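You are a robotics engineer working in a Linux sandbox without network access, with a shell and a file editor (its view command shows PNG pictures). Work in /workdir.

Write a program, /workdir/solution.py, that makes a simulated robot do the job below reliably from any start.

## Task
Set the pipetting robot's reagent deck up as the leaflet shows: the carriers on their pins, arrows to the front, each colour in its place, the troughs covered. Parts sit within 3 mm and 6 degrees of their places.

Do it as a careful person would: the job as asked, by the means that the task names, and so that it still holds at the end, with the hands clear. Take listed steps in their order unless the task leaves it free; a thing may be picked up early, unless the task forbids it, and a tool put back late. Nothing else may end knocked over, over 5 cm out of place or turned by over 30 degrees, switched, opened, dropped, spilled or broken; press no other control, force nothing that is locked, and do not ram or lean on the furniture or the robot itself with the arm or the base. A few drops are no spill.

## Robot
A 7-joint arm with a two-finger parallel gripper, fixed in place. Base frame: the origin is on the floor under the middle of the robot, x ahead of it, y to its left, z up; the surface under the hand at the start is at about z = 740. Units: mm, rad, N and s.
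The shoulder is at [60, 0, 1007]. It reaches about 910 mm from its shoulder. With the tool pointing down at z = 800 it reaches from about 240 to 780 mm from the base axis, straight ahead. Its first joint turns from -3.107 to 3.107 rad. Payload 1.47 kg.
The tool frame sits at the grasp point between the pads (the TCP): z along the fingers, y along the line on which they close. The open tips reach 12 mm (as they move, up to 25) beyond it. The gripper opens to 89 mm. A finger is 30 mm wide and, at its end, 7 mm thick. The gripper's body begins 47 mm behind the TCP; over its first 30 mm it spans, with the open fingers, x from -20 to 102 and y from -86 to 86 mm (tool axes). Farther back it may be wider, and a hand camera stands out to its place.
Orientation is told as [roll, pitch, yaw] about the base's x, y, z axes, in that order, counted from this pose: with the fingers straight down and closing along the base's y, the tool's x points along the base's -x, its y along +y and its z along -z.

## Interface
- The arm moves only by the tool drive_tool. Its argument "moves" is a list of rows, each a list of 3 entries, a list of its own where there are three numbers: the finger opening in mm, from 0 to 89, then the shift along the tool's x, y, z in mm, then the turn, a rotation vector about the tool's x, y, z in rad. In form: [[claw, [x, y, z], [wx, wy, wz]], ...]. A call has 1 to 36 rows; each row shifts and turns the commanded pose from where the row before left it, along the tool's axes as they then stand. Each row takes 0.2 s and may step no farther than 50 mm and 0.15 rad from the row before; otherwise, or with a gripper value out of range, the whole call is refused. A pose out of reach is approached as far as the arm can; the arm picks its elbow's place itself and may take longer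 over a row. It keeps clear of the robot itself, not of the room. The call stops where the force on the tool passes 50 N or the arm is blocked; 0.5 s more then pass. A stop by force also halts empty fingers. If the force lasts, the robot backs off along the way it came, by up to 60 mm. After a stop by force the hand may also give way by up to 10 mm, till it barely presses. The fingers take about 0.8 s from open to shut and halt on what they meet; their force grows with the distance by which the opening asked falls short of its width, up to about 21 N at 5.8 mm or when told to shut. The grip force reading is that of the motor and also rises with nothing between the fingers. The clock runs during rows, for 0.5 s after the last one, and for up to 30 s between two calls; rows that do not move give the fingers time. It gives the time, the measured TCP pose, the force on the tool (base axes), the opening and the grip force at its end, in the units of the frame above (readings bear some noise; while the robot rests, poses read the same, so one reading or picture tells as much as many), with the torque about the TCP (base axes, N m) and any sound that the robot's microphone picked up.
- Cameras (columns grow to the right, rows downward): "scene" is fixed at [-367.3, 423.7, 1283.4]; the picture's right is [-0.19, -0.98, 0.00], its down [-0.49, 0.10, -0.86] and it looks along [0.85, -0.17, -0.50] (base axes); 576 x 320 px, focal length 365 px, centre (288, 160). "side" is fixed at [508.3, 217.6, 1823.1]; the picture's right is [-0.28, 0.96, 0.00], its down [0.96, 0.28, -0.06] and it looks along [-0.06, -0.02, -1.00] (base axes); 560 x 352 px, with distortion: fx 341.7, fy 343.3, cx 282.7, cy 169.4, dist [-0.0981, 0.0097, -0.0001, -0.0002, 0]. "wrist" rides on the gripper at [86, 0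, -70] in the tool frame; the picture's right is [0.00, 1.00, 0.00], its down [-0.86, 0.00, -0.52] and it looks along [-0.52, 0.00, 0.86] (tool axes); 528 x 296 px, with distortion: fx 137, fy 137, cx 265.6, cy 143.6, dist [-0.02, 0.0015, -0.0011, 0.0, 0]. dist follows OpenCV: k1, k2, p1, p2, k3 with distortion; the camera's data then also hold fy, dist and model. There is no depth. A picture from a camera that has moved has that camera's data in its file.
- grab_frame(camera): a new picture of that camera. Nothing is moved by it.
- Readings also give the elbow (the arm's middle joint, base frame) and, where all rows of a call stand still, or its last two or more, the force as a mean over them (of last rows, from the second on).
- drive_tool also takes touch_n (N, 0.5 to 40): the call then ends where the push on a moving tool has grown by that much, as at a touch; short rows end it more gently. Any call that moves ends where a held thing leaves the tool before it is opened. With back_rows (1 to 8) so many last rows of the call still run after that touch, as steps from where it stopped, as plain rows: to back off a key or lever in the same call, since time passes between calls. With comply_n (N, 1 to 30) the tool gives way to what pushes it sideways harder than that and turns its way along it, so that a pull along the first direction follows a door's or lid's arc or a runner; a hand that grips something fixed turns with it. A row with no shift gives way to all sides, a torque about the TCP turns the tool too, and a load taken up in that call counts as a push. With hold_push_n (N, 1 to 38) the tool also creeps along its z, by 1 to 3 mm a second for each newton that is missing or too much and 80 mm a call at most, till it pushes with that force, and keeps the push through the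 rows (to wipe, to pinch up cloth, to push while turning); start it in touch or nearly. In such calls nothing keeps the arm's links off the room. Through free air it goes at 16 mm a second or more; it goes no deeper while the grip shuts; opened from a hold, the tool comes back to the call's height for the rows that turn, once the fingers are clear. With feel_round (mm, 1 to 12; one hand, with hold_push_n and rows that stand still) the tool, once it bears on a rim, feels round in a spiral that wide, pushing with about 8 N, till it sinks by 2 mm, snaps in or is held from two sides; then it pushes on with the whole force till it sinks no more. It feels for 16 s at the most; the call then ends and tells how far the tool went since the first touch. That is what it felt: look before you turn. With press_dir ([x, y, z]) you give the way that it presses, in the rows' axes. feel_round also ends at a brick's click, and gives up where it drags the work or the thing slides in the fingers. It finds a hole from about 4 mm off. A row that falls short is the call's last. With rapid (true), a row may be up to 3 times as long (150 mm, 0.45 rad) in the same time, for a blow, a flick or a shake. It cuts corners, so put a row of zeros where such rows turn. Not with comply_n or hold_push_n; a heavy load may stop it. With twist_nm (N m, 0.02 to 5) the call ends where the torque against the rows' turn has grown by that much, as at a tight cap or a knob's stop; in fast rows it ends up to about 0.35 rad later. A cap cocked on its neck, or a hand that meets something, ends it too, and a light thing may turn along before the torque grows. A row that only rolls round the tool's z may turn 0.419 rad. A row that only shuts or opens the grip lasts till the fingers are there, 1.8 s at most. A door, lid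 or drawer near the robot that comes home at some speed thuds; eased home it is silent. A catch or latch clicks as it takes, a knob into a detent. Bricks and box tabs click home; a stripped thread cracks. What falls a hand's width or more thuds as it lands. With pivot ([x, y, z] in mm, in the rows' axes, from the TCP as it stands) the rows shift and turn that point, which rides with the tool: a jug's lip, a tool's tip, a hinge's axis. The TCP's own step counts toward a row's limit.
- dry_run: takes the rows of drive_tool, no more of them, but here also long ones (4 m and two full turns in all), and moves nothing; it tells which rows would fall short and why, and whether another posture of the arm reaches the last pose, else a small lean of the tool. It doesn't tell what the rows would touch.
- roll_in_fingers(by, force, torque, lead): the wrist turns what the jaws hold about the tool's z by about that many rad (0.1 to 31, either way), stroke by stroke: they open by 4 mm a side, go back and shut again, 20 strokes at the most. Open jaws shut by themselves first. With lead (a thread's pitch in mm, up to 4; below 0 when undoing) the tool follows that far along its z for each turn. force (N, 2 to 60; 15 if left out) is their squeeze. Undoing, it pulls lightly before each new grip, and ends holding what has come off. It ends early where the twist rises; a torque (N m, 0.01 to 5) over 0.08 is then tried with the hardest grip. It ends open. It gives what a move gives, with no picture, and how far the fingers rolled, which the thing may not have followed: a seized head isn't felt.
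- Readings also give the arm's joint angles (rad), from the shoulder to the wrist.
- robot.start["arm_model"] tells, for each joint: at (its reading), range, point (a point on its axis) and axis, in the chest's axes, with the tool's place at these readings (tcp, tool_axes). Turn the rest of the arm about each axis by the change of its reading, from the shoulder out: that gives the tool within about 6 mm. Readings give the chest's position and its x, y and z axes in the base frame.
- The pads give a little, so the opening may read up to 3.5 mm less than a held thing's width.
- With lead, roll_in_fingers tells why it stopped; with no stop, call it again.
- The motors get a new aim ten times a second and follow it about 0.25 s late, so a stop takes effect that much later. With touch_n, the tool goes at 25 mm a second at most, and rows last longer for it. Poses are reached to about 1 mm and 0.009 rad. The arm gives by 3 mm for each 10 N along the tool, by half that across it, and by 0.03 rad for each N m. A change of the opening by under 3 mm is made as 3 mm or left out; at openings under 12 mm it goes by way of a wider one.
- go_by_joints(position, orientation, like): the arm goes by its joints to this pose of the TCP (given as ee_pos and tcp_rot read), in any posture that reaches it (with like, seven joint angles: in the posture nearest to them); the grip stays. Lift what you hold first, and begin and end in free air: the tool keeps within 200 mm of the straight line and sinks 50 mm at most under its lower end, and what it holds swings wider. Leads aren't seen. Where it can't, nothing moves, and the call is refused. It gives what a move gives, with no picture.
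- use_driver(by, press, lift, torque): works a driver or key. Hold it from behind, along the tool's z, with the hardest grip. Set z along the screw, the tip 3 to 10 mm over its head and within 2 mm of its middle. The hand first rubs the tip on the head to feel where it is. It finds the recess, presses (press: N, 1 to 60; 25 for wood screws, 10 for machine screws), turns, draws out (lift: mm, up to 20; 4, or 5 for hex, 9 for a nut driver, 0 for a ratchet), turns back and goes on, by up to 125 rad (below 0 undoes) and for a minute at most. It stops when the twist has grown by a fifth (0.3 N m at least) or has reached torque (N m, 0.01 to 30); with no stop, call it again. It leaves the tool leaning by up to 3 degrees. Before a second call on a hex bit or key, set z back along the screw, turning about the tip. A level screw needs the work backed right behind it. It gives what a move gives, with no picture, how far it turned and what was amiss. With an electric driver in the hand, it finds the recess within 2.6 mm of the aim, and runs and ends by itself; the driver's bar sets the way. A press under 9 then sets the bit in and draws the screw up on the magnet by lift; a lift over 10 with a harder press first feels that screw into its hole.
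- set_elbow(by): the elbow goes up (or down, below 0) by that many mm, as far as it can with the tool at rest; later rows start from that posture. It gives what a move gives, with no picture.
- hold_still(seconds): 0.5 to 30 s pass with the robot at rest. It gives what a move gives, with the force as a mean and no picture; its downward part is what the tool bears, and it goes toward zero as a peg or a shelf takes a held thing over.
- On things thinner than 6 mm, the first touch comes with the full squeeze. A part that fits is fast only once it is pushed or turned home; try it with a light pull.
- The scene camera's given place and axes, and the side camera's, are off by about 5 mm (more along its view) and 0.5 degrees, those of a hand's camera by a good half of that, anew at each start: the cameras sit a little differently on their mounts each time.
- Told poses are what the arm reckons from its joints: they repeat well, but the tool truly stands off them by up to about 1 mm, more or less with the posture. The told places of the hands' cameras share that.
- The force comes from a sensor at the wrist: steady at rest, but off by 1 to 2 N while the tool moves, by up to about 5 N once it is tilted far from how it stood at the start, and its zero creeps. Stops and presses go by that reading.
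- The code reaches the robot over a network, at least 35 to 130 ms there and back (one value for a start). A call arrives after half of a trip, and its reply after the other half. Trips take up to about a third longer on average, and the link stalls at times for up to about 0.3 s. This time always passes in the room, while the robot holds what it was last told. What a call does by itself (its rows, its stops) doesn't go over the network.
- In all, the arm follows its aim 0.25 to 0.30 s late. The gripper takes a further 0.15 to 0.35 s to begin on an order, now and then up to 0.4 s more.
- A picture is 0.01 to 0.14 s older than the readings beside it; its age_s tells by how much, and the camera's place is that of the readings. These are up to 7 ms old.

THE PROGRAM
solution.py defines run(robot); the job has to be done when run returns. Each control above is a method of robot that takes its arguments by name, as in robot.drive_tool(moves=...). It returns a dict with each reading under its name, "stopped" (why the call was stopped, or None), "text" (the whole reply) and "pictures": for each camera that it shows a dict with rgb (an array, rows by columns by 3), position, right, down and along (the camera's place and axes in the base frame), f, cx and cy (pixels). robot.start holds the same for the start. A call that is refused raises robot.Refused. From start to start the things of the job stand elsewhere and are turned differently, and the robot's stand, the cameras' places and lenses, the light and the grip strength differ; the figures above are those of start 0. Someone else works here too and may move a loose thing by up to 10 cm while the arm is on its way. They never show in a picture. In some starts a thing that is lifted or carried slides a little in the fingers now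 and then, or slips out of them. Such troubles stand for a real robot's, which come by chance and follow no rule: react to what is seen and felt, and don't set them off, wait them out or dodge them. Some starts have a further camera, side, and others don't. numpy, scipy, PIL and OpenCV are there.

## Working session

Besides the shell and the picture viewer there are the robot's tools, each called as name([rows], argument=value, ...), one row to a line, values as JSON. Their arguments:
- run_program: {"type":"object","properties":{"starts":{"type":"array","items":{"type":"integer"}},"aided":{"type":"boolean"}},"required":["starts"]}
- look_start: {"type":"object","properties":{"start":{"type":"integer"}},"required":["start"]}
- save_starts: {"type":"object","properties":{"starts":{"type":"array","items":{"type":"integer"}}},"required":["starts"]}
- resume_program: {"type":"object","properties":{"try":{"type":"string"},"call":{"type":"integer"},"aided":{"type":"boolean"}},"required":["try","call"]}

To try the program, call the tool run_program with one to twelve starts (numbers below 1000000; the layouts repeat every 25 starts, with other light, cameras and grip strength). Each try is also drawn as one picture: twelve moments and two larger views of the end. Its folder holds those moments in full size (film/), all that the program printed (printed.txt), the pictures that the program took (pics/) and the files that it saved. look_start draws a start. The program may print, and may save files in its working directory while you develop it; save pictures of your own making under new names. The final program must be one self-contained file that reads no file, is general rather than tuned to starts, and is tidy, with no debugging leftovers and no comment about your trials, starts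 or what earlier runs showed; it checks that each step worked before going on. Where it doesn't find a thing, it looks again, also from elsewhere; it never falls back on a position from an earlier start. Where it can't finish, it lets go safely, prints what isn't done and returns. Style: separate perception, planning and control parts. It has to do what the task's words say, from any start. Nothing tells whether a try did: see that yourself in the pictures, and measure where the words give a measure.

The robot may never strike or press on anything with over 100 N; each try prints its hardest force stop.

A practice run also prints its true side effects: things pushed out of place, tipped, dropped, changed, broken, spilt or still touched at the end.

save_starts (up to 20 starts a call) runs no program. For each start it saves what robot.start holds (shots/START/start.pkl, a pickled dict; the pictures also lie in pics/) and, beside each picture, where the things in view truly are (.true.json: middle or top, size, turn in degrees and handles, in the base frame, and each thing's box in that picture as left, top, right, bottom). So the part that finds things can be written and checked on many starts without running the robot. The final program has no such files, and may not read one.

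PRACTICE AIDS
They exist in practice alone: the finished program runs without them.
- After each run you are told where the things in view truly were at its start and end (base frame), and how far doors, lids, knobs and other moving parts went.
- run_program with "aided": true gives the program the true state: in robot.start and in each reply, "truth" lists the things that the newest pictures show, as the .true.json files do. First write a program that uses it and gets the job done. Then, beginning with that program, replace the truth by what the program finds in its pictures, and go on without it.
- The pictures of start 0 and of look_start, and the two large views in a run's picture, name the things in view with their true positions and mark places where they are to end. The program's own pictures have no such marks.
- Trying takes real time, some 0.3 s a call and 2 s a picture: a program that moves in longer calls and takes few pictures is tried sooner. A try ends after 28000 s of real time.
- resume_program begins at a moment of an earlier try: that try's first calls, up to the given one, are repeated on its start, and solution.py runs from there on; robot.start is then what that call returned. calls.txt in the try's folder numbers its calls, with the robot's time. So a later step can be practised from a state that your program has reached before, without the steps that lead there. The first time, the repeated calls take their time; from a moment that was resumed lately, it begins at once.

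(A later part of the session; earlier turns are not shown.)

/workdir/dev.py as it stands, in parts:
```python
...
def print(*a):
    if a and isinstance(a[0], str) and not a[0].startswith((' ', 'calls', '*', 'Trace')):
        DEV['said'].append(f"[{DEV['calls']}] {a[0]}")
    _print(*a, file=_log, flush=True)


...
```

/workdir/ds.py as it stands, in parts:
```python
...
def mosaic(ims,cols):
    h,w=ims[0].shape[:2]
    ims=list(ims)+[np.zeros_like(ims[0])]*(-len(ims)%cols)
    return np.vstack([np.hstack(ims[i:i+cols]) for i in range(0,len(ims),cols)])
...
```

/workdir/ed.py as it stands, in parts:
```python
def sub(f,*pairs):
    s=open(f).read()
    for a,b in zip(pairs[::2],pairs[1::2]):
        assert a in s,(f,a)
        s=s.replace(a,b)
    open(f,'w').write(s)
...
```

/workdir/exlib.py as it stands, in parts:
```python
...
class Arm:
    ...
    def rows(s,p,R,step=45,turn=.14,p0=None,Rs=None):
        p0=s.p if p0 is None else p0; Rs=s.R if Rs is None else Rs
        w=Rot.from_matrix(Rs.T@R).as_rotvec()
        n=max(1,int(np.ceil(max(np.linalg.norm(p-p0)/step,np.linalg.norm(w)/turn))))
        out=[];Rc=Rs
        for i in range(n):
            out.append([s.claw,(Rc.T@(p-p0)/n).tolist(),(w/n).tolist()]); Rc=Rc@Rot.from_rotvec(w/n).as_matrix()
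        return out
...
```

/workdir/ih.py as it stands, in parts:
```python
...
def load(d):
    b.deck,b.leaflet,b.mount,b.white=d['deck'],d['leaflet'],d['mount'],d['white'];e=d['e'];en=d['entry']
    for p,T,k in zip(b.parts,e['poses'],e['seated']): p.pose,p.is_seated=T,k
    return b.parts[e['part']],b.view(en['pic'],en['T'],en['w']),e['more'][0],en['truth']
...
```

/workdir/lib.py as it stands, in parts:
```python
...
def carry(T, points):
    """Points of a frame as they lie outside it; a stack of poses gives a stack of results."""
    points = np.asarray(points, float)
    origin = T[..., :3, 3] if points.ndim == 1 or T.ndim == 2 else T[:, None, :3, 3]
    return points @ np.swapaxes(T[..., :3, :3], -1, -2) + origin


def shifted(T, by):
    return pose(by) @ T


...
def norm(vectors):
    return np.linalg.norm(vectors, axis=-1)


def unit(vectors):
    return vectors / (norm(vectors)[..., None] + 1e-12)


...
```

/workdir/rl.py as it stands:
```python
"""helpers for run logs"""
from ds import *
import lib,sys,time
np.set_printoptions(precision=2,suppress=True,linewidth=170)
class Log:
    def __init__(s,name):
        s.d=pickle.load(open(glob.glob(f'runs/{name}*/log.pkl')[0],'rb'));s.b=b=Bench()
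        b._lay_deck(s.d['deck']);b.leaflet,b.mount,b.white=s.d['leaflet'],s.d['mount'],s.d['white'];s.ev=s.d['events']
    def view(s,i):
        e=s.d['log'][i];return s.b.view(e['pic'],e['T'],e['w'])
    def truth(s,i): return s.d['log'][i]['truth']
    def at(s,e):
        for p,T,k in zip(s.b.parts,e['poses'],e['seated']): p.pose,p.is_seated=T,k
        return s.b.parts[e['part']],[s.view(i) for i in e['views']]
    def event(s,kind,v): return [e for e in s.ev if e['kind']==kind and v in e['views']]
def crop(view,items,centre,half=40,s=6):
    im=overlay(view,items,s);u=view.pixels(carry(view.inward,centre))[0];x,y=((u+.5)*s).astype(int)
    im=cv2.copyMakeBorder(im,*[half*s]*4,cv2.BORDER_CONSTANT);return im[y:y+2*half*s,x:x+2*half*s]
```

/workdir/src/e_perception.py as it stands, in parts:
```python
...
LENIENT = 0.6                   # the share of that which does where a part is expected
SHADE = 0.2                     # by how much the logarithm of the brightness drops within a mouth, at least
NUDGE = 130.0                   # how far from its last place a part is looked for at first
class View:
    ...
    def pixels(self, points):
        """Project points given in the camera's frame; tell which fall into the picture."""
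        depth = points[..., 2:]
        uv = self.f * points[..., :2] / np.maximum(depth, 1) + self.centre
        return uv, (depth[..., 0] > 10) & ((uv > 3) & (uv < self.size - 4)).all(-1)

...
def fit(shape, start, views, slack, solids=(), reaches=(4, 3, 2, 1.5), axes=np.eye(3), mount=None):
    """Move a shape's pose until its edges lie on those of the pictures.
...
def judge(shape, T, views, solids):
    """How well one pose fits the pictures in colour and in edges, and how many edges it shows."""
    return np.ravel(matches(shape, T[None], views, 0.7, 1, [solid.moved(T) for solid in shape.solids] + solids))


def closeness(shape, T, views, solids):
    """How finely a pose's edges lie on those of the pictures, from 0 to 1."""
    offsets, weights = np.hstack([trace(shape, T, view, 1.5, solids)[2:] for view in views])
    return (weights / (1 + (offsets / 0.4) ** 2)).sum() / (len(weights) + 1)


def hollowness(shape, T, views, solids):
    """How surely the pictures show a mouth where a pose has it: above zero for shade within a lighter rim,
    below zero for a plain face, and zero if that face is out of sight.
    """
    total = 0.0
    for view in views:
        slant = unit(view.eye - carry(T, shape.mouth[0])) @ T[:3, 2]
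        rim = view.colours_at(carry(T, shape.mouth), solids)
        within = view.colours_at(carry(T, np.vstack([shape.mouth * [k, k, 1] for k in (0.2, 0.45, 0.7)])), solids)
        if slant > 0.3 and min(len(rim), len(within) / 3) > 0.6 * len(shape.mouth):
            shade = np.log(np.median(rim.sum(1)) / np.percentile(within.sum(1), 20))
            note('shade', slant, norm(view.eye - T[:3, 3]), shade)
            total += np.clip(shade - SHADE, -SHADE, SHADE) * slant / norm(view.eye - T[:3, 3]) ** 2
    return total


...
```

```bash
cd /workdir && for r in 410 416; do echo == $r; awk '/TUMBLE/{f=1} f' runs/030_start$r/dev.txt | grep -v "lowered\|pushed\|landed" | sed 's/ERR//; s/stopped in row.*//' | cut -c1-215; done
```

```text
== 410
  TUMBLE white trough [-1.  0.  0.] True
  [121] in hand white trough v[41] @[-241.  -14.   66.]  [ 0.3  0.1 -1.5] yaw 35 tilt 90/90 z[-1.   0.3 -0. ] slid [-0.8 -0.  -0.6] 0.000 [5.5 5.5 6.9 3.6 3.7 6.7 6.9] c0.91 e0.74 n22
  TUMBLED white trough up [-1.   -0.    0.01] z [-0.97  0.26  0.01]
  [132] find white trough v[42, 43] @[-241.  -16.   21.]  [ 0.2  0.4 -1.5] yaw -33 tilt 90/90 z[-1.   0.3  0. ] sh-0.02@0.3 c0.94 e0.70 n49
  [138] find white trough v[42, 43, 44, 45] @[-241.  -16.   21.]  [ 0.1  0.4 -1.6] yaw -65 tilt 90/90 z[-1.   0.3  0. ] sh0.58@0.5 sh-0.01@0.3 c0.92 e0.62 n79
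  [138] plan white trough seat w58 lean 1.05->0.52 tw 0 grip [-15.   0.  46.] cost 2.14
  [148] in hand white trough v[48] @[-82. -36.  89.]  [ 1.1 -0.  -2.3] yaw -0 tilt 0/0 slid [ 1.5 -0.   2. ] 0.000 [2.9 2.9 3.9 3.3 3.3 2.2 3.2] c0.63 e0.57 n33
  [157] find white trough v[49, 50] @[-83. -35.  47.]  [-0.3  0.1 -1.2] yaw -0 tilt 0/0 home 5.02 free 5.05 sh1.38@0.9 sh0.91@0.8 c0.93 e0.56 n79
  [157] miss white trough [-0.7  0.1 -0. ] tilt 0.000 yaw 0.003
  [161] find brown trough v[51, 52] @[235.  71.  27.]  [ 0.3 -0.6 -1.6] yaw -0 tilt 0/0 sh2.04@0.8 sh1.60@0.8 c0.87 e0.66 n80
  [161] plan brown trough PARK w28 lean 0.52->1.05 tw 0 grip [ 0. 11. 39.] cost 1.52
  TUMBLE brown trough [0. 1. 0.] True
  [167] confirm brown trough v[54] @[235.  71.  28.]  [ 0.7 -0.5 -0.9] yaw 0 tilt 0/0 c0.81 e0.20 n33
  TUMBLE setback it is not between the fingers
  [176] find brown trough v[55, 56] @[235.  71.  27.]  [ 0.5 -0.7 -1.3] yaw -0 tilt 0/0 sh2.11@0.8 sh1.60@0.8 c0.83 e0.66 n80
  TUMBLE brown trough [-0.  0. -1.] False
  TUMBLED brown trough up [0. 0. 1.] z [ 0. -0.  1.]
  [181] find brown trough v[57, 58] @[235.  71.  27.]  [ 0.5 -0.4 -1.4] yaw -0 tilt 0/0 sh1.82@0.8 sh1.60@0.8 c0.86 e0.67 n80
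  [181] confirm used tip cup v[57] @[367. -13.  35.]  [ 0.5 -0.8 -0.7] yaw -0 tilt 0/0 c0.63 e0.32 n51
  [181] plan brown trough seat w28 lean 0.00->0.00 tw 0 grip [ 0.  0. 50.] cost 0.41
  [191] in hand brown trough v[61] @[-82.  34.  92.]  [-0.   0.5 -1.8] yaw -0 tilt 0/0 slid [-0.8 -0.4 -0.6] 0.000 [2.4 2.4 2.  1.9 2.6 2.3 2.6] c0.68 e0.39 n26
  [200] find brown trough v[62, 63] @[-82.  35.  47.]  [ 0.2 -0.  -1.2] yaw -0 tilt 0/0 home 4.40 free 4.42 sh2.23@0.9 sh1.48@0.8 c0.87 e0.52 n79
  [200] miss brown trough [ 0.   0.3 -0. ] tilt 0.000 yaw 0.001
  [204] find used tip cup v[64, 65] @[367. -13.  34.]  [ 0.3 -1.2 -1.3] yaw -0 tilt 0/0 sh1.69@0.8 sh2.13@0.9 c0.78 e0.64 n67
  [204] plan used tip cup PARK w38 lean 0.52->1.05 tw 0 grip [ 0. 10. 44.] cost 1.38
  TUMBLE used tip cup [0. 1. 0.] True
  [208] confirm blue vial v[66] @[ 327. -172.   28.]  [-0.1  0.2 -1.2] yaw -0 tilt 0/0 c0.71 e0.29 n56
  [208] find blue vial v[66] @[ 327. -172.   28.]  [ 0.   0.3 -1.3] yaw -0 tilt 0/0 c0.72 e0.30 n55
  [210] confirm used tip cup v[67] @[367. -13.  34.]  [ 0.5 -1.8 -1.4] yaw 0 tilt 0/0 c0.42 e0.40 n31
  TUMBLE setback it is not between the fingers
  TUMBLED used tip cup up [0. 0. 1.] z [-0.  0.  1.]
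  [218] find used tip cup v[68, 69] @[367. -13.  34.]  [ 0.4 -0.9 -1.4] yaw 0 tilt 0/0 sh1.53@0.9 sh1.83@0.8 c0.78 e0.63 n67
  [218] plan used tip cup seat w38 lean 0.00->0.00 tw 0 grip [ 0. -0. 51.] cost 0.46
  [228] in hand used tip cup v[72] @[ 82.  39. 100.]  [-0.1 -0.5 -1.7] yaw 0 tilt 0/0 slid [-0.3 -0.2 -0.5] -0.000 [4.4 4.4 4.5 3.6 4.  3.2 4.5] c0.86 e0.51 n33
  [237] find used tip cup v[73, 74] @[83. 41. 55.]  [-0.1 -0.  -1.1] yaw -0 tilt 0/0 home 3.49 free 3.49 sh1.97@0.8 sh2.08@0.9 c0.72 e0.57 n61
  [237] miss used tip cup [0.5 1.  0. ] tilt 0.000 yaw 0.000
  [241] find tip rack v[75, 76] @[305. 196.  23.]  [ 0.5 -0.7 -1.1] yaw 0 tilt 0/0 c0.82 e0.53 n49
  [241] plan tip rack PARK w58 lean 1.05->0.52 tw 0 grip [ 7.  0. 37.] cost 1.50
  TUMBLE tip rack [-1.  0.  0.] True
  [247] find tip rack v[78] @[305. 196.  22.]  [ 0.3 -0.4 -1.3] yaw 0 tilt 0/0 c0.47 e0.38 n41
  [251] in hand tip rack v[79] @[-240.  -15.   75.]  [-0.2  0.1 -1.6] yaw -67 tilt 90/90 z[0.3 1.  0. ] slid [ 0.1 -0.6  0.4] 0.000 [1.9 1.9 1.9 1.8 2.1 1.4 1.9] c0.01 e0.39 n119
  TUMBLED tip rack up [ 1.    0.   -0.01] z [ 0.27  0.96 -0.01]
  [262] find tip rack v[80, 81] @[-241.  -14.   29.]  [ 1.   1.3 -1.3] yaw -46 tilt 90/90 z[ 0.3  1.  -0. ] c0.95 e0.49 n54
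  [266] find tip rack v[80, 81, 82, 83] @[-241.  -15.   29.]  [ 0.8  1.1 -1.6] yaw -79 tilt 90/90 z[ 0.3  1.  -0. ] c0.97 e0.52 n63
  [266] plan tip rack PARK w58 lean 0.52->1.05 tw 0 grip [14. -0. 26.] cost 3.17
  [272] confirm tip rack v[85] @[-241.  -16.   29.]  [ 0.3 -0.1 -1.4] yaw -27 tilt 90/90 z[0.3 1.  0. ] c0.03 e0.31 n29
tip rack: it is not between the fingers
  [279] find tip rack v[86, 87] @[-241.  -15.   29.]  [ 0.7  1.  -1.7] yaw -63 tilt 90/90 z[ 0.3  1.  -0. ] c0.93 e0.47 n52
  [283] find tip rack v[86, 87, 88, 89] @[-241.  -15.   29.]  [ 0.7  1.  -1.5] yaw 33 tilt 90/90 z[0.3 1.  0. ] c0.96 e0.50 n63
  [283] plan tip rack PARK w58 lean 0.52->1.05 tw 0 grip [ 7.  0. 37.] cost 4.09
  [289] confirm tip rack v[91] @[-241.  -16.   29.]  [ 0.2 -0.  -1.3] yaw -1 tilt 90/90 z[0.3 1.  0. ] c0.01 e0.39 n29
tip rack: it is not between the fingers
  [296] find tip rack v[92, 93] @[-241.  -15.   29.]  [ 0.8  1.1 -1.7] yaw 21 tilt 90/90 z[0.3 1.  0. ] c0.93 e0.48 n52
  [300] find tip rack v[92, 93, 94, 95] @[-241.  -15.   29.]  [ 0.7  1.  -1.6] yaw 34 tilt 90/90 z[0.3 1.  0. ] c0.96 e0.51 n63
  [300] plan tip rack PARK w58 lean 0.52->1.05 tw 0 grip [30. -0. 35.] cost 4.59
  [306] confirm tip rack v[97] @[-241.  -15.   29.]  [ 0.5  0.3 -1.4] yaw -9 tilt 90/90 z[0.3 1.  0. ] c0.44 e0.42 n55
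  [306] find tip rack v[97] @[-241.  -15.   29.]  [ 0.4  0.3 -1.4] yaw -15 tilt 90/90 z[0.3 1.  0. ] c0.44 e0.41 n55
  [310] in hand tip rack v[98] @[-241.  -16.   74.]  [ 0.7  0.2 -1.2] yaw -0 tilt 0/0 slid [-1.6 -0.  -1. ] 0.001 [3.  3.  2.2 3.4 1.5 2.5 3.4] c0.65 e0.42 n120
  [320] find tip rack v[99, 100] @[-241.  -15.   30.]  [-0.4  0.1 -1.2] yaw -1 tilt 0/0 c0.75 e0.33 n48
  [320] plan tip rack seat w58 lean 0.00->0.00 tw 0 grip [ 0.  0. 42.] cost 0.79
  [324] confirm tip rack v[101] @[-241.  -15.   30.]  [-0.5  0.5 -1.2] yaw -0 tilt 0/0 c0.84 e0.31 n44
  [324] find tip rack v[101] @[-241.  -15.   31.]  [-0.4  0.5 -1. ] yaw -0 tilt 0/0 c0.84 e0.42 n56
  [330] in hand tip rack v[103] @[ 83. -35.  96.]  [ 0.2  0.5 -0.8] yaw -0 tilt 0/0 slid [ 0.1  0.1 -0.2] -0.001 [2.  2.  2.1 1.9 1.9 1.2 2. ] c0.91 e0.25 n120
  [353] find lid of the white trough v9 @[399.  71.  19.]  [ 0.2 -1.2 -0.2] yaw -1 tilt 0/0 c0.90 e0.55 n119
  [353] find lid of the brown trough v9 @[178. -22.  18.]  [ 0.4  0.4 -1.1] yaw 0 tilt 0/0 c0.85 e0.49 n95
  [353] find red vial v9 @[393. -78.  37.]  [ 0.3 -0.8 -0.2] yaw -0 tilt 0/0 c0.61 e0.51 n60
  [353] find yellow vial v9 @[ 372. -140.   37.]  [-0.4 -0.4 -0.7] yaw -0 tilt 0/0 c0.71 e0.51 n61
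  [353] find green vial v9 @[279. -14.  37.]  [ 0.8  0.2 -0.3] yaw 0 tilt 0/0 c0.59 e0.34 n61
  [353] find blue vial v9 @[ 327. -173.   29.]  [-0.6 -0.3 -0.4] yaw -0 tilt 0/0 c0.70 e0.44 n62
  [353] find tip rack v9 @[ 82. -32.  50.]  [ 0.3  0.7 -1.4] yaw -0 tilt 0/0 c0.81 e0.18 n39
  [353] find tip rack v9 @[ 82. -32.  50.]  [ 0.3  0.7 -1.4] yaw -0 tilt 0/0 c0.81 e0.18 n39
  [357] find tip rack v[113, 114] @[ 82. -33.  50.]  [ 0.2  0.4 -1.2] yaw -0 tilt 0/0 home 2.05 free 1.96 c0.79 e0.35 n42
  [357] miss tip rack [ 0.2  1.3 -0. ] tilt 0.000 yaw -0.000
  [363] find tip rack v[115, 116, 117] @[ 82. -33.  50.]  [-0.3  0.3 -1.2] yaw -0 tilt 0/0 home 1.96 free 1.92 c0.77 e0.37 n37
  [363] miss tip rack [-0.1  0.9 -0. ] tilt 0.000 yaw -0.002
  [363] find used tip cup v[115, 116, 117] @[83. 41. 54.]  [ 0.1 -0.2 -1.1] yaw 0 tilt 0/0 home 2.81 free 3.05 sh2.15@0.8 sh1.92@0.5 c0.73 e0.44 n61
  [363] miss used tip cup [ 0.8  1.1 -0. ] tilt 0.000 yaw 0.000
  [363] find brown trough v[115, 116, 117] @[-82.  36.  47.]  [ 0.5  0.3 -1.2] yaw -0 tilt 0/0 home 4.55 free 4.67 sh1.57@0.8 sh1.38@0.9 c0.87 e0.54 n79
  [363] miss brown trough [ 0.   0.8 -0.1] tilt 0.000 yaw 0.001
  [363] find white trough v[115, 116, 117] @[-83. -34.  47.]  [ 0.2  0.7 -1.2] yaw -0 tilt 0/0 home 5.02 free 5.03 sh0.99@0.9 sh0.79@0.8 sh1.46@0.9 c0.93 e0.56 n78
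  [363] miss white trough [-0.8  0.8 -0. ] tilt 0.000 yaw 0.001
  [363] find vial carrier v[115, 116, 117] @[-0.  0. 32.]  [-0.1  0.2 -1.2] yaw -0 tilt 0/0 home 7.76 free 7.70 c0.84 e0.68 n162
  [363] miss vial carrier [-0.1  0.4 -0.1] tilt 0.000 yaw 0.002
INSPECT ['trough carrier', 'vial carrier', 'tip carrier', 'white trough', 'brown trough', 'used tip cup', 'tip rack']
The deck is set up.
== 416
  TUMBLE white trough [-1.  0.  0.] True
  [146] confirm white trough v[49] @[175.  70.  28.]  [-0.8  0.8 -0.7] yaw 0 tilt 0/0 c0.03 e0.40 n46
  TUMBLE setback it is not between the fingers
  TUMBLED white trough up [ 0. -0.  1.] z [ 0. -0.  1.]
  [154] find white trough v[50, 51] @[175.  70.  27.]  [-1.   0.4 -1.3] yaw 0 tilt 0/0 sh1.46@0.8 sh1.26@0.8 c0.91 e0.62 n80
  [154] confirm blue vial v[50] @[328. -69.  37.]  [-0.5  0.8 -0.1] yaw -0 tilt 0/0 c0.59 e0.31 n62
  [154] plan white trough seat w58 lean 0.00->0.00 tw 0 grip [ 0.  0. 46.] cost 0.46
  [164] in hand white trough v[54] @[-82. -36.  93.]  [-0.7  1.1 -1.5] yaw -0 tilt 0/0 slid [-0.4  0.  -0.4] -0.000 [5.5 5.5 5.5 5.  5.5 5.5 5.5] c0.92 e0.60 n55
  [173] find white trough v[55, 56] @[-81. -34.  47.]  [-0.   0.4 -0.8] yaw 0 tilt 0/0 home 4.60 free 4.68 sh1.50@0.9 sh1.31@0.9 c0.92 e0.53 n74
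  [173] miss white trough [ 0.7  0.6 -0.1] tilt 0.000 yaw 0.007
  [178] find brown trough v[57, 58] @[235.  70.  27.]  [-0.4  0.9 -1.1] yaw 0 tilt 0/0 sh2.31@0.8 sh1.84@0.8 c0.84 e0.65 n80
  [178] confirm blue vial v[57] @[328. -69.  37.]  [-0.6  0.7 -0.1] yaw 0 tilt 0/0 c0.71 e0.33 n60
  [178] confirm used tip cup v[57] @[429.  85.  30.]  [-0.7  1.4 -1.1] yaw 0 tilt 16/15 c0.81 e0.33 n56
  [178] plan brown trough PARK w28 lean 0.79->0.79 tw 0 grip [ -0. -23.  34.] cost 1.17
  TUMBLE brown trough [0. 1. 0.] True
  [188] in hand brown trough v[61] @[-300.  -43.   78.]  [-1.   0.2 -1.6] yaw -0 tilt 90/91 z[1.  0.3 0. ] slid [ 3.2 -0.2  2.8] 0.000 [3.6 3.6 3.5 3.5 3.4 3.1 1. ] c0.69 e0.56 n19
  [199] find brown trough v[62, 63] @[-300.  -44.   36.]  [-0.7  0.2 -1.5] yaw 1 tilt 90/90 z[ 1.   0.3 -0. ] sh0.98@0.3 c0.84 e0.59 n50
  [203] find brown trough v[62, 63, 64, 65] @[-300.  -44.   37.]  [-0.4  0.4 -0.6] yaw 1 tilt 90/90 z[-1.  -0.3  0. ] sh0.20@0.6 c0.71 e0.57 n105
  [203] plan brown trough PARK w28 lean 0.79->0.79 tw 0 grip [-0. 23.  6.] cost 1.17
  TUMBLE brown trough [-0.  0. -1.] True
  [208] find brown trough v[66] @[-304.  -48.   32.]  [-6.7  0.  -5.3] yaw -3 tilt 9/90 sh1.71@0.4 c0.58 e0.40 n63
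  [213] STOPPED drive_tool: 
  TUMBLE setback it slipped out of the fingers
  TUMBLED brown trough up [-0.35  0.93 -0.07] z [-0.89 -0.46 -0.07]
  [222] find brown trough v[68, 69] @[-347.  -87.   27.]  [-0.9 -0.2 -1.4] yaw 0 tilt 0/0 sh2.44@0.8 sh2.19@0.6 c0.87 e0.61 n80
  [226] find brown trough v[70, 71] @[-347.  -86.   27.]  [-0.6 -0.1 -1.2] yaw 0 tilt 0/0 sh2.43@0.8 sh2.13@0.8 c0.88 e0.61 n80
  [226] plan brown trough seat w28 lean 0.00->0.00 tw 0 grip [ 0.  0. 50.] cost 0.39
  [236] in hand brown trough v[74] @[-82.  34.  94.]  [-0.9 -0.4 -1.7] yaw -0 tilt 0/0 slid [-0.5 -0.3 -0.8] -0.000 [3.3 3.3 3.1 3.2 2.4 3.  3.3] c0.77 e0.43 n26
  [245] find brown trough v[75, 76] @[-82.  36.  47.]  [-0.1 -0.  -0.8] yaw 0 tilt 0/0 home 4.23 free 4.28 sh2.32@0.9 sh1.83@0.9 c0.88 e0.51 n74
  [245] miss brown trough [-0.3  1.  -0. ] tilt 0.000 yaw 0.005
  [249] find used tip cup v[77, 78] @[430.  84.  30.]  [-0.5  0.8 -1. ] yaw 0 tilt 15/15 sh2.43@0.9 sh1.02@0.4 c0.93 e0.59 n72
  [249] plan used tip cup PARK w38 lean 0.79->0.52 tw 0 grip [  0. -12.  34.] cost 0.99
  TUMBLE used tip cup [0. 1. 0.] True
  [259] in hand used tip cup v[81] @[-301.  -44.   70.]  [-0.   0.7 -0. ] yaw -0 tilt 90/90 z[ 0.3  1.  -0. ] slid [ 0.7 -0.4  0.2] 0.001 [3.4 3.4 3.8 3.8 1.5 2.7 3.7] c0.59 e0.58 n26
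  TUMBLED used tip cup up [-0.01 -1.   -0.  ] z [ 0.25  0.97 -0.  ]
  [269] find used tip cup v[82, 83] @[-299.  -43.   27.]  [-0.6  0.9 -0.7] yaw 0 tilt 90/90 z[-0.3 -1.   0. ] c0.94 e0.60 n42
  [273] find used tip cup v[82, 83, 84, 85] @[-299.  -43.   27.]  [-0.5  1.1 -0.4] yaw 0 tilt 90/90 z[ 0.3  1.  -0. ] sh1.04@0.8 sh-0.02@0.5 c0.94 e0.60 n75
  [273] plan used tip cup seat w38 lean 0.52->1.05 tw 0 grip [  0. -14.  50.] cost 2.37
  [279] confirm used tip cup v[87] @[-299.  -43.   27.]  [-0.5  0.8 -0.5] yaw 0 tilt 90/90 z[ 0.3  1.  -0. ] c0.27 e0.30 n67
used tip cup: it is not between the fingers
  [286] find used tip cup v[88, 89] @[-299.  -43.   26.]  [-0.5  1.1 -0.8] yaw -0 tilt 90/90 z[-0.3 -1.   0. ] c0.94 e0.60 n42
  [290] find used tip cup v[88, 89, 90, 91] @[-299.  -43.   27.]  [-0.5  1.1 -0.4] yaw -0 tilt 90/90 z[ 0.3  1.  -0. ] sh1.12@0.8 sh0.05@0.5 c0.95 e0.59 n75
  [290] plan used tip cup seat w38 lean 0.58->1.05 tw 0 grip [  0. -18.  53.] cost 3.27
  [296] confirm used tip cup v[93] @[-299.  -43.   27.]  [-0.4  0.8 -0.6] yaw -0 tilt 90/90 z[ 0.3  1.  -0. ] c0.40 e0.39 n67
  [296] find used tip cup v[93] @[-299.  -44.   27.]  [-0.4  0.5 -0.8] yaw -0 tilt 90/90 z[0.2 1.  0. ] sh1.70@0.9 c0.46 e0.39 n66
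  [300] in hand used tip cup v[94] @[81. 40. 98.]  [-0.   1.5 -0.3] yaw -0 tilt 0/0 slid [-0.7 -0.1 -0.3] 0.000 [3.7 3.7 2.8 2.6 2.4 2.7 3.7] c0.64 e0.55 n26
  [309] find used tip cup v[95, 96] @[83. 40. 55.]  [-0.9  0.4 -0.8] yaw -0 tilt 0/0 home 3.27 free 3.26 sh1.96@0.8 sh2.06@0.9 c0.73 e0.53 n61
  [309] miss used tip cup [1.  0.4 0. ] tilt 0.000 yaw -0.000
  [313] find tip rack v[97, 98] @[408. -22.  30.]  [ 0.   0.7 -1.4] yaw -0 tilt 0/0 c0.75 e0.37 n43
  [313] plan tip rack PARK w58 lean 0.52->1.05 tw 0 grip [-15.   0.  43.] cost 1.82
  TUMBLE tip rack [-1.  0.  0.] True
  [324] in hand tip rack v[101] @[-300.  -47.   72.]  [ 0.1 -0.5 -1.1] yaw 18 tilt 90/90 z[ 1.  -0.3 -0. ] slid [-1.   0.  -0.4] 0.000 [1.7 2.4 2.2 2.3 1.9 2.2 2. ] c0.92 e0.22 n47
  TUMBLED tip rack up [-1.    0.    0.01] z [ 0.97 -0.26  0.01]
  [334] find tip rack v[102, 103] @[-300.  -44.   29.]  [-0.6  0.7 -1.3] yaw 25 tilt 90/90 z[ 1.  -0.2 -0. ] c0.93 e0.52 n49
  [340] find tip rack v[102, 103, 104, 105] @[-300.  -44.   29.]  [-0.7  0.8 -1.1] yaw -13 tilt 90/90 z[ 1.  -0.3 -0. ] c0.97 e0.54 n56
  [340] plan tip rack seat w58 lean 1.05->0.52 tw 0 grip [-16.   0.  46.] cost 2.33
  [350] in hand tip rack v[108] @[ 81. -34.  96.]  [-1.   1.2  0.9] yaw 0 tilt 0/0 slid [-0.7  0.  -0.9] 0.000 [1.8 1.8 1.8 1.3 1.4 2.1 1.3] c0.86 e0.19 n59
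  [360] find tip rack v[109, 110] @[ 83. -33.  51.]  [-0.1  0.1 -0.8] yaw 0 tilt 0/0 home 1.94 free 1.87 c0.82 e0.32 n42
  [360] miss tip rack [0.9 0.5 0. ] tilt 0.000 yaw 0.002
  [366] find tip rack v[111, 112, 113] @[ 83. -34.  51.]  [ 0.1 -0.1 -0.7] yaw 0 tilt 0/0 home 2.49 free 2.59 c0.74 e0.44 n47
  [366] miss tip rack [1.2 0.5 0. ] tilt 0.000 yaw 0.000
  [366] find used tip cup v[111, 112, 113] @[83. 41. 55.]  [-0.7  0.5 -0.8] yaw 0 tilt 0/0 home 3.09 free 3.35 sh2.19@0.8 sh1.65@0.5 c0.73 e0.49 n61
  [366] miss used tip cup [1.1 0.6 0. ] tilt 0.000 yaw 0.000
  [366] find brown trough v[111, 112, 113] @[-82.  36.  48.]  [-0.1 -0.1 -0.8] yaw 0 tilt 0/0 home 4.26 free 4.27 sh1.93@0.8 sh1.86@0.8 c0.86 e0.52 n74
  [366] miss brown trough [-0.3  0.9  0. ] tilt 0.000 yaw 0.003
  [366] find white trough v[111, 112, 113] @[-82. -34.  47.]  [-1.  -0.1 -0.8] yaw 1 tilt 0/0 home 4.24 free 4.29 sh1.33@0.9 sh1.16@0.7 sh1.42@0.9 c0.82 e0.54 n78
  [366] miss white trough [ 0.4  1.  -0. ] tilt 0.000 yaw 0.007
  [366] find vial carrier v[111, 112, 113] @[-0.  1. 33.]  [ 0.1 -0.  -0.8] yaw 0 tilt 0/0 home 7.97 free 7.98 c0.85 e0.68 n162
  [366] miss vial carrier [-0.2  0.6  0. ] tilt 0.000 yaw 0.001
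INSPECT ['trough carrier', 'vial carrier', 'tip carrier', 'white trough', 'brown trough', 'used tip cup', 'tip rack']
The deck is set up.
```

```bash
cd /workdir && cat > sv.py <<'E'
"""sv.py run:v[:part] ... : crops of logged views round the part of the event that used them"""
from rl import *
out=[];logs={}
for a in sys.argv[1:]:
    n,v=a.split(':');v=int(v);L=logs.setdefault(n,None) or Log(n);logs[n]=L
    es=[e for e in L.ev if v in e['views'] and e['T'] is not None];e=min(es,key=lambda e:norm(e['T'][:3,3]-L.view(v).eye)+len(e['views']));p,_=L.at(e);V=L.view(v)
    u=V.pixels(carry(V.inward@e['T'],p.shape.middle))[0];x,y=u.astype(int);h=48
    im=cv2.copyMakeBorder(np.clip(V.rgb*170/V.white.mean(),0,255).astype(np.uint8),h,h,h,h,cv2.BORDER_CONSTANT)[y:y+2*h,x:x+2*h,::-1]
    im=cv2.resize(im,None,fx=4,fy=4,interpolation=cv2.INTER_CUBIC);cv2.putText(im,a[-8:],(4,16),0,.6,(0,255,255),2);out.append(im)
cv2.imwrite('v/a.png',mosaic(out,4))
E
OMP_NUM_THREADS=1 python3 sv.py 030_start416:{62,63,64,65,66,49,87,93} 030_start410:{54,67,85,91,42,43,44,45}
```

```text
(no output)
```

View /workdir/v/a.png

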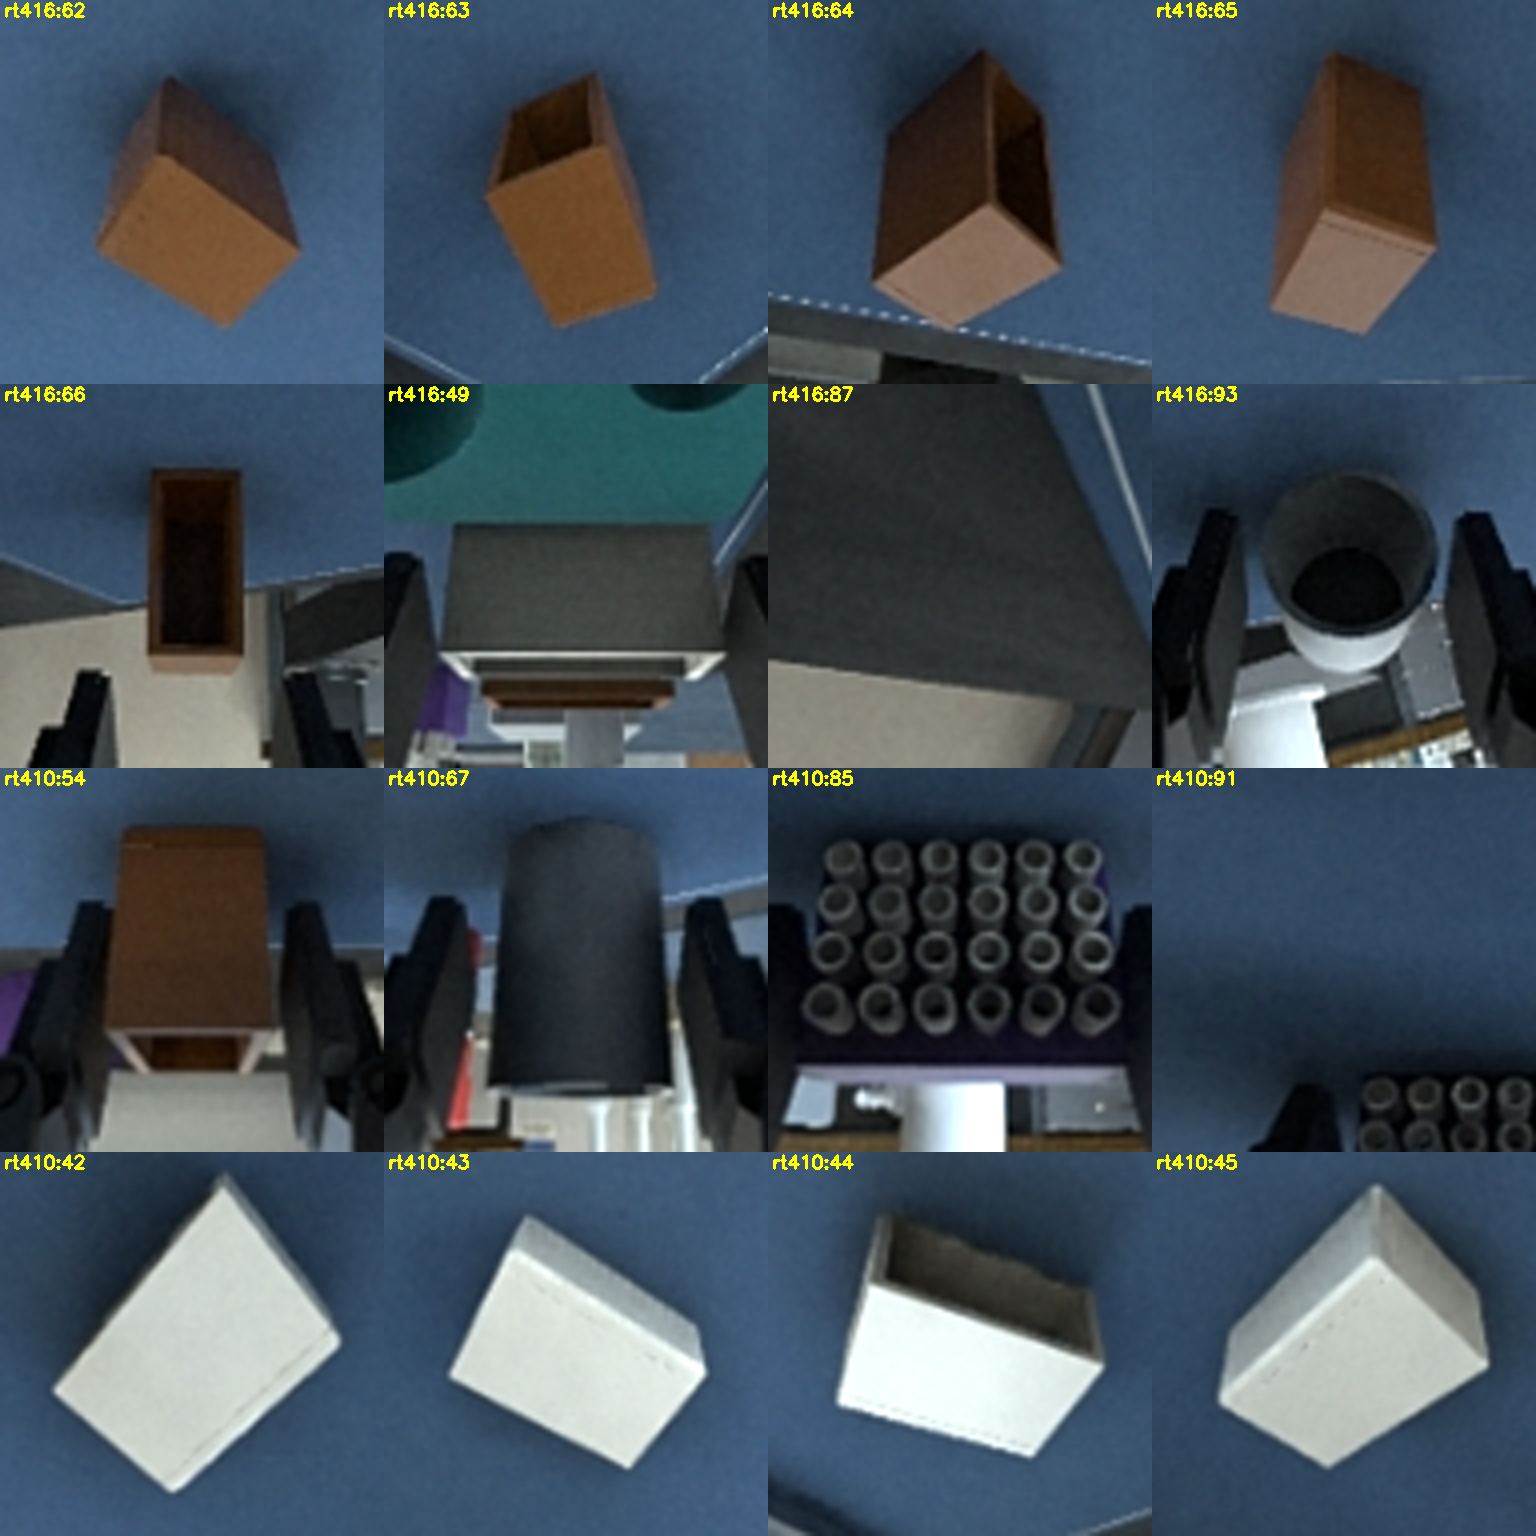

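```bash
cd /workdir && python3 - <<'E'
from ed import *
sub('src/e_perception.py','SHADE = 0.2  ','SHADE = 0.35 ','''        slant = unit(view.eye - carry(T, shape.mouth[0])) @ T[:3, 2]
''','''        sight = view.eye - carry(T, shape.mouth.mean(0))
        slant = unit(sight) @ T[:3, 2]
''','if slant > 0.3 and','if slant > 0.22 and',"slant, norm(view.eye - T[:3, 3]), shade","slant, norm(sight), shade",'np.clip(shade - SHADE, -SHADE, SHADE) * slant / norm(view.eye - T[:3, 3]) ** 2','np.clip(shade - SHADE, -SHADE, SHADE) * (slant / norm(sight)) ** 2')
E
./build.sh lib
cat > q31.py <<'E'
from rl import *
import glob
lib.note=lambda *a:None
rng=np.random.default_rng(0);rows=[]
for d in sorted(glob.glob('runs/02[1-5]_*/log.pkl')+glob.glob('runs/03*/log.pkl'))[int(sys.argv[1])::2]:
    name=d.split('/')[1];L=Log(name)
    for e in L.d['events']:
        if e['kind']!='confirm' or len(e['views'])!=1: continue
        p,vs=L.at(e);v=vs[0]
        if v.opening>80 or norm(p.middle-v.tool[:3,3])>130: continue
        tr=min(norm(p.middle-t['centre']) for t in L.truth(e['views'][0])) if L.truth(e['views'][0]) else 0
        solids=L.b.solids(p);T0=p.pose
        for k in range(3):
            a=rng.uniform(0,7);r=rng.uniform(12,70)*(k>0);T=shifted(T0,[r*np.cos(a),r*np.sin(a),0])
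            if judge(p.shape,T,vs,solids)[2]<18: continue
            seen=fit(p.shape,T,vs,[4,4,.5,.01,.01,.03*bool(p.symmetry)],solids,(3,2,1.5))
            rows.append((name,e['views'][0],p.name,r if k else tr*(tr>6),norm(carry(seen,p.shape.middle)-carry(T,p.shape.middle)),*judge(p.shape,seen,vs,solids),closeness(p.shape,seen,vs,solids)))
pickle.dump(rows,open(f'/tmp/q31_{sys.argv[1]}.pkl','wb'))
E
export OMP_NUM_THREADS=1 OPENBLAS_NUM_THREADS=1; (python3 q31.py 0 & python3 q31.py 1; wait); python3 - <<'E'
import pickle,numpy as np
R=pickle.load(open('/tmp/q31_0.pkl','rb'))+pickle.load(open('/tmp/q31_1.pkl','rb'))
A=np.array([r[3:] for r in R]);ok=A[:,0]==0
print(ok.sum(),(~ok).sum())
f=lambda r:' '.join(f'{x:.2f}' if isinstance(x,float) else str(x) for x in r)
print('present but weak');[print(' ',f(r)) for r,a in zip(R,A) if a[0]==0 and not(a[2]>.483 and a[3]>.31 and a[1]<4.5) and (a[2]<.45 or a[3]<.25 or a[1]>4.5)]
print('absent but strong');[print(' ',f(r)) for r,a in zip(R,A) if a[0]>0 and a[1]<4.5 and (a[3]>.27 or (a[2]>.48 and a[3]>.19))]
print(np.percentile(A[ok,5],[0,1,5,50]),np.percentile(A[~ok&(A[:,1]<4.5),5],[50,95,99,100]))
E
```

```text
Traceback (most recent call last):
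  File "<stdin>", line 3, in <module>
IndexError: too many indices for array: array is 1-dimensional, but 2 were indexed
```

```bash
cd /workdir && OMP_NUM_THREADS=1 python3 - <<'E'
from rl import *
L=Log('030_start410')
for e in [e for e in L.ev if e['kind']=='confirm'][:14]:
    p,vs=L.at(e);v=vs[0];print(e['views'],p.name,v.opening,norm(p.middle-v.tool[:3,3]),L.truth(e['views'][0])[:1])
E
ls runs/02[1-5]_*/log.pkl | wc -l; ls -la /tmp/q31*; head -5 ds.py
```

```text
[17] trough carrier 88.9 210.53855806958302 [{'name': 'deck plate', 'centre': [385.0, 286.0, 761.0], 'size': [250.0, 200.0, 27.0], 'yaw': -45.0, 'tilt': 0, 'foot_top_z': [748.0, 775.0]}]
[17] vial carrier 88.9 143.5804697198366 [{'name': 'deck plate', 'centre': [385.0, 286.0, 761.0], 'size': [250.0, 200.0, 27.0], 'yaw': -45.0, 'tilt': 0, 'foot_top_z': [748.0, 775.0]}]
[18] tip carrier 65.9 76.94862969751375 [{'name': 'deck plate', 'centre': [385.0, 286.0, 761.0], 'size': [250.0, 200.0, 27.0], 'yaw': -45.0, 'tilt': 0, 'foot_top_z': [748.0, 775.0]}]
[18] trough carrier 65.9 197.97912527522837 [{'name': 'deck plate', 'centre': [385.0, 286.0, 761.0], 'size': [250.0, 200.0, 27.0], 'yaw': -45.0, 'tilt': 0, 'foot_top_z': [748.0, 775.0]}]
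[18] vial carrier 65.9 117.87615339377227 [{'name': 'deck plate', 'centre': [385.0, 286.0, 761.0], 'size': [250.0, 200.0, 27.0], 'yaw': -45.0, 'tilt': 0, 'foot_top_z': [748.0, 775.0]}]
[19] tip carrier 65.9 15.696187413843404 [{'name': 'deck plate', 'centre': [385.0, 286.0, 761.0], 'size': [250.0, 200.0, 27.0], 'yaw': -45.0, 'tilt': 0, 'foot_top_z': [748.0, 775.0]}]
[21] white trough 88.9 168.8192480836381 [{'name': 'deck plate', 'centre': [385.0, 286.0, 761.0], 'size': [250.0, 200.0, 27.0], 'yaw': -45.0, 'tilt': 0, 'foot_top_z': [748.0, 775.0]}]
[21] brown trough 88.9 206.90899547400437 [{'name': 'deck plate', 'centre': [385.0, 286.0, 761.0], 'size': [250.0, 200.0, 27.0], 'yaw': -45.0, 'tilt': 0, 'foot_top_z': [748.0, 775.0]}]
[21] lid of the brown trough 88.9 157.6678447030831 [{'name': 'deck plate', 'centre': [385.0, 286.0, 761.0], 'size': [250.0, 200.0, 27.0], 'yaw': -45.0, 'tilt': 0, 'foot_top_z': [748.0, 775.0]}]
[24] trough carrier 88.9 150.60762448742213 [{'name': 'deck plate', 'centre': [385.0, 286.0, 761.0], 'size': [250.0, 200.0, 27.0], 'yaw': -45.0, 'tilt': 0, 'foot_top_z': [748.0, 775.0]}]
[25] vial carrier 43.9 76.12780901870525 [{'name': 'deck plate', 'centre': [385.0, 286.0, 761.0], 'size': [250.0, 200.0, 27.0], 'yaw': -45.0, 'tilt': 0, 'foot_top_z': [748.0, 775.0]}]
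[25] trough carrier 43.9 120.91852439717576 [{'name': 'deck plate', 'centre': [385.0, 286.0, 761.0], 'size': [250.0, 200.0, 27.0], 'yaw': -45.0, 'tilt': 0, 'foot_top_z': [748.0, 775.0]}]
[26] vial carrier 43.9 15.533156930152753 [{'name': 'deck plate', 'centre': [385.0, 286.0, 761.0], 'size': [250.0, 200.0, 27.0], 'yaw': -45.0, 'tilt': 0, 'foot_top_z': [748.0, 775.0]}]
[28] white trough 88.9 209.15072881558586 [{'name': 'deck plate', 'centre': [385.0, 286.0, 761.0], 'size': [250.0, 200.0, 27.0], 'yaw': -45.0, 'tilt': 0, 'foot_top_z': [748.0, 775.0]}]
15
-rw-r--r-- 1 agent agent 5 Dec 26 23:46 /tmp/q31_0.pkl
-rw-r--r-- 1 agent agent 5 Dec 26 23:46 /tmp/q31_1.pkl
import pickle,glob,numpy as np,cv2
def load(n):
    return pickle.load(open(glob.glob(f'runs/00[78]_start{n}/log.pkl')[0],'rb'))
ALL=[100,101,102,104,105,106,107,109,111,112,115,116,117,121,123]
def mosaic(ims,cols):
```

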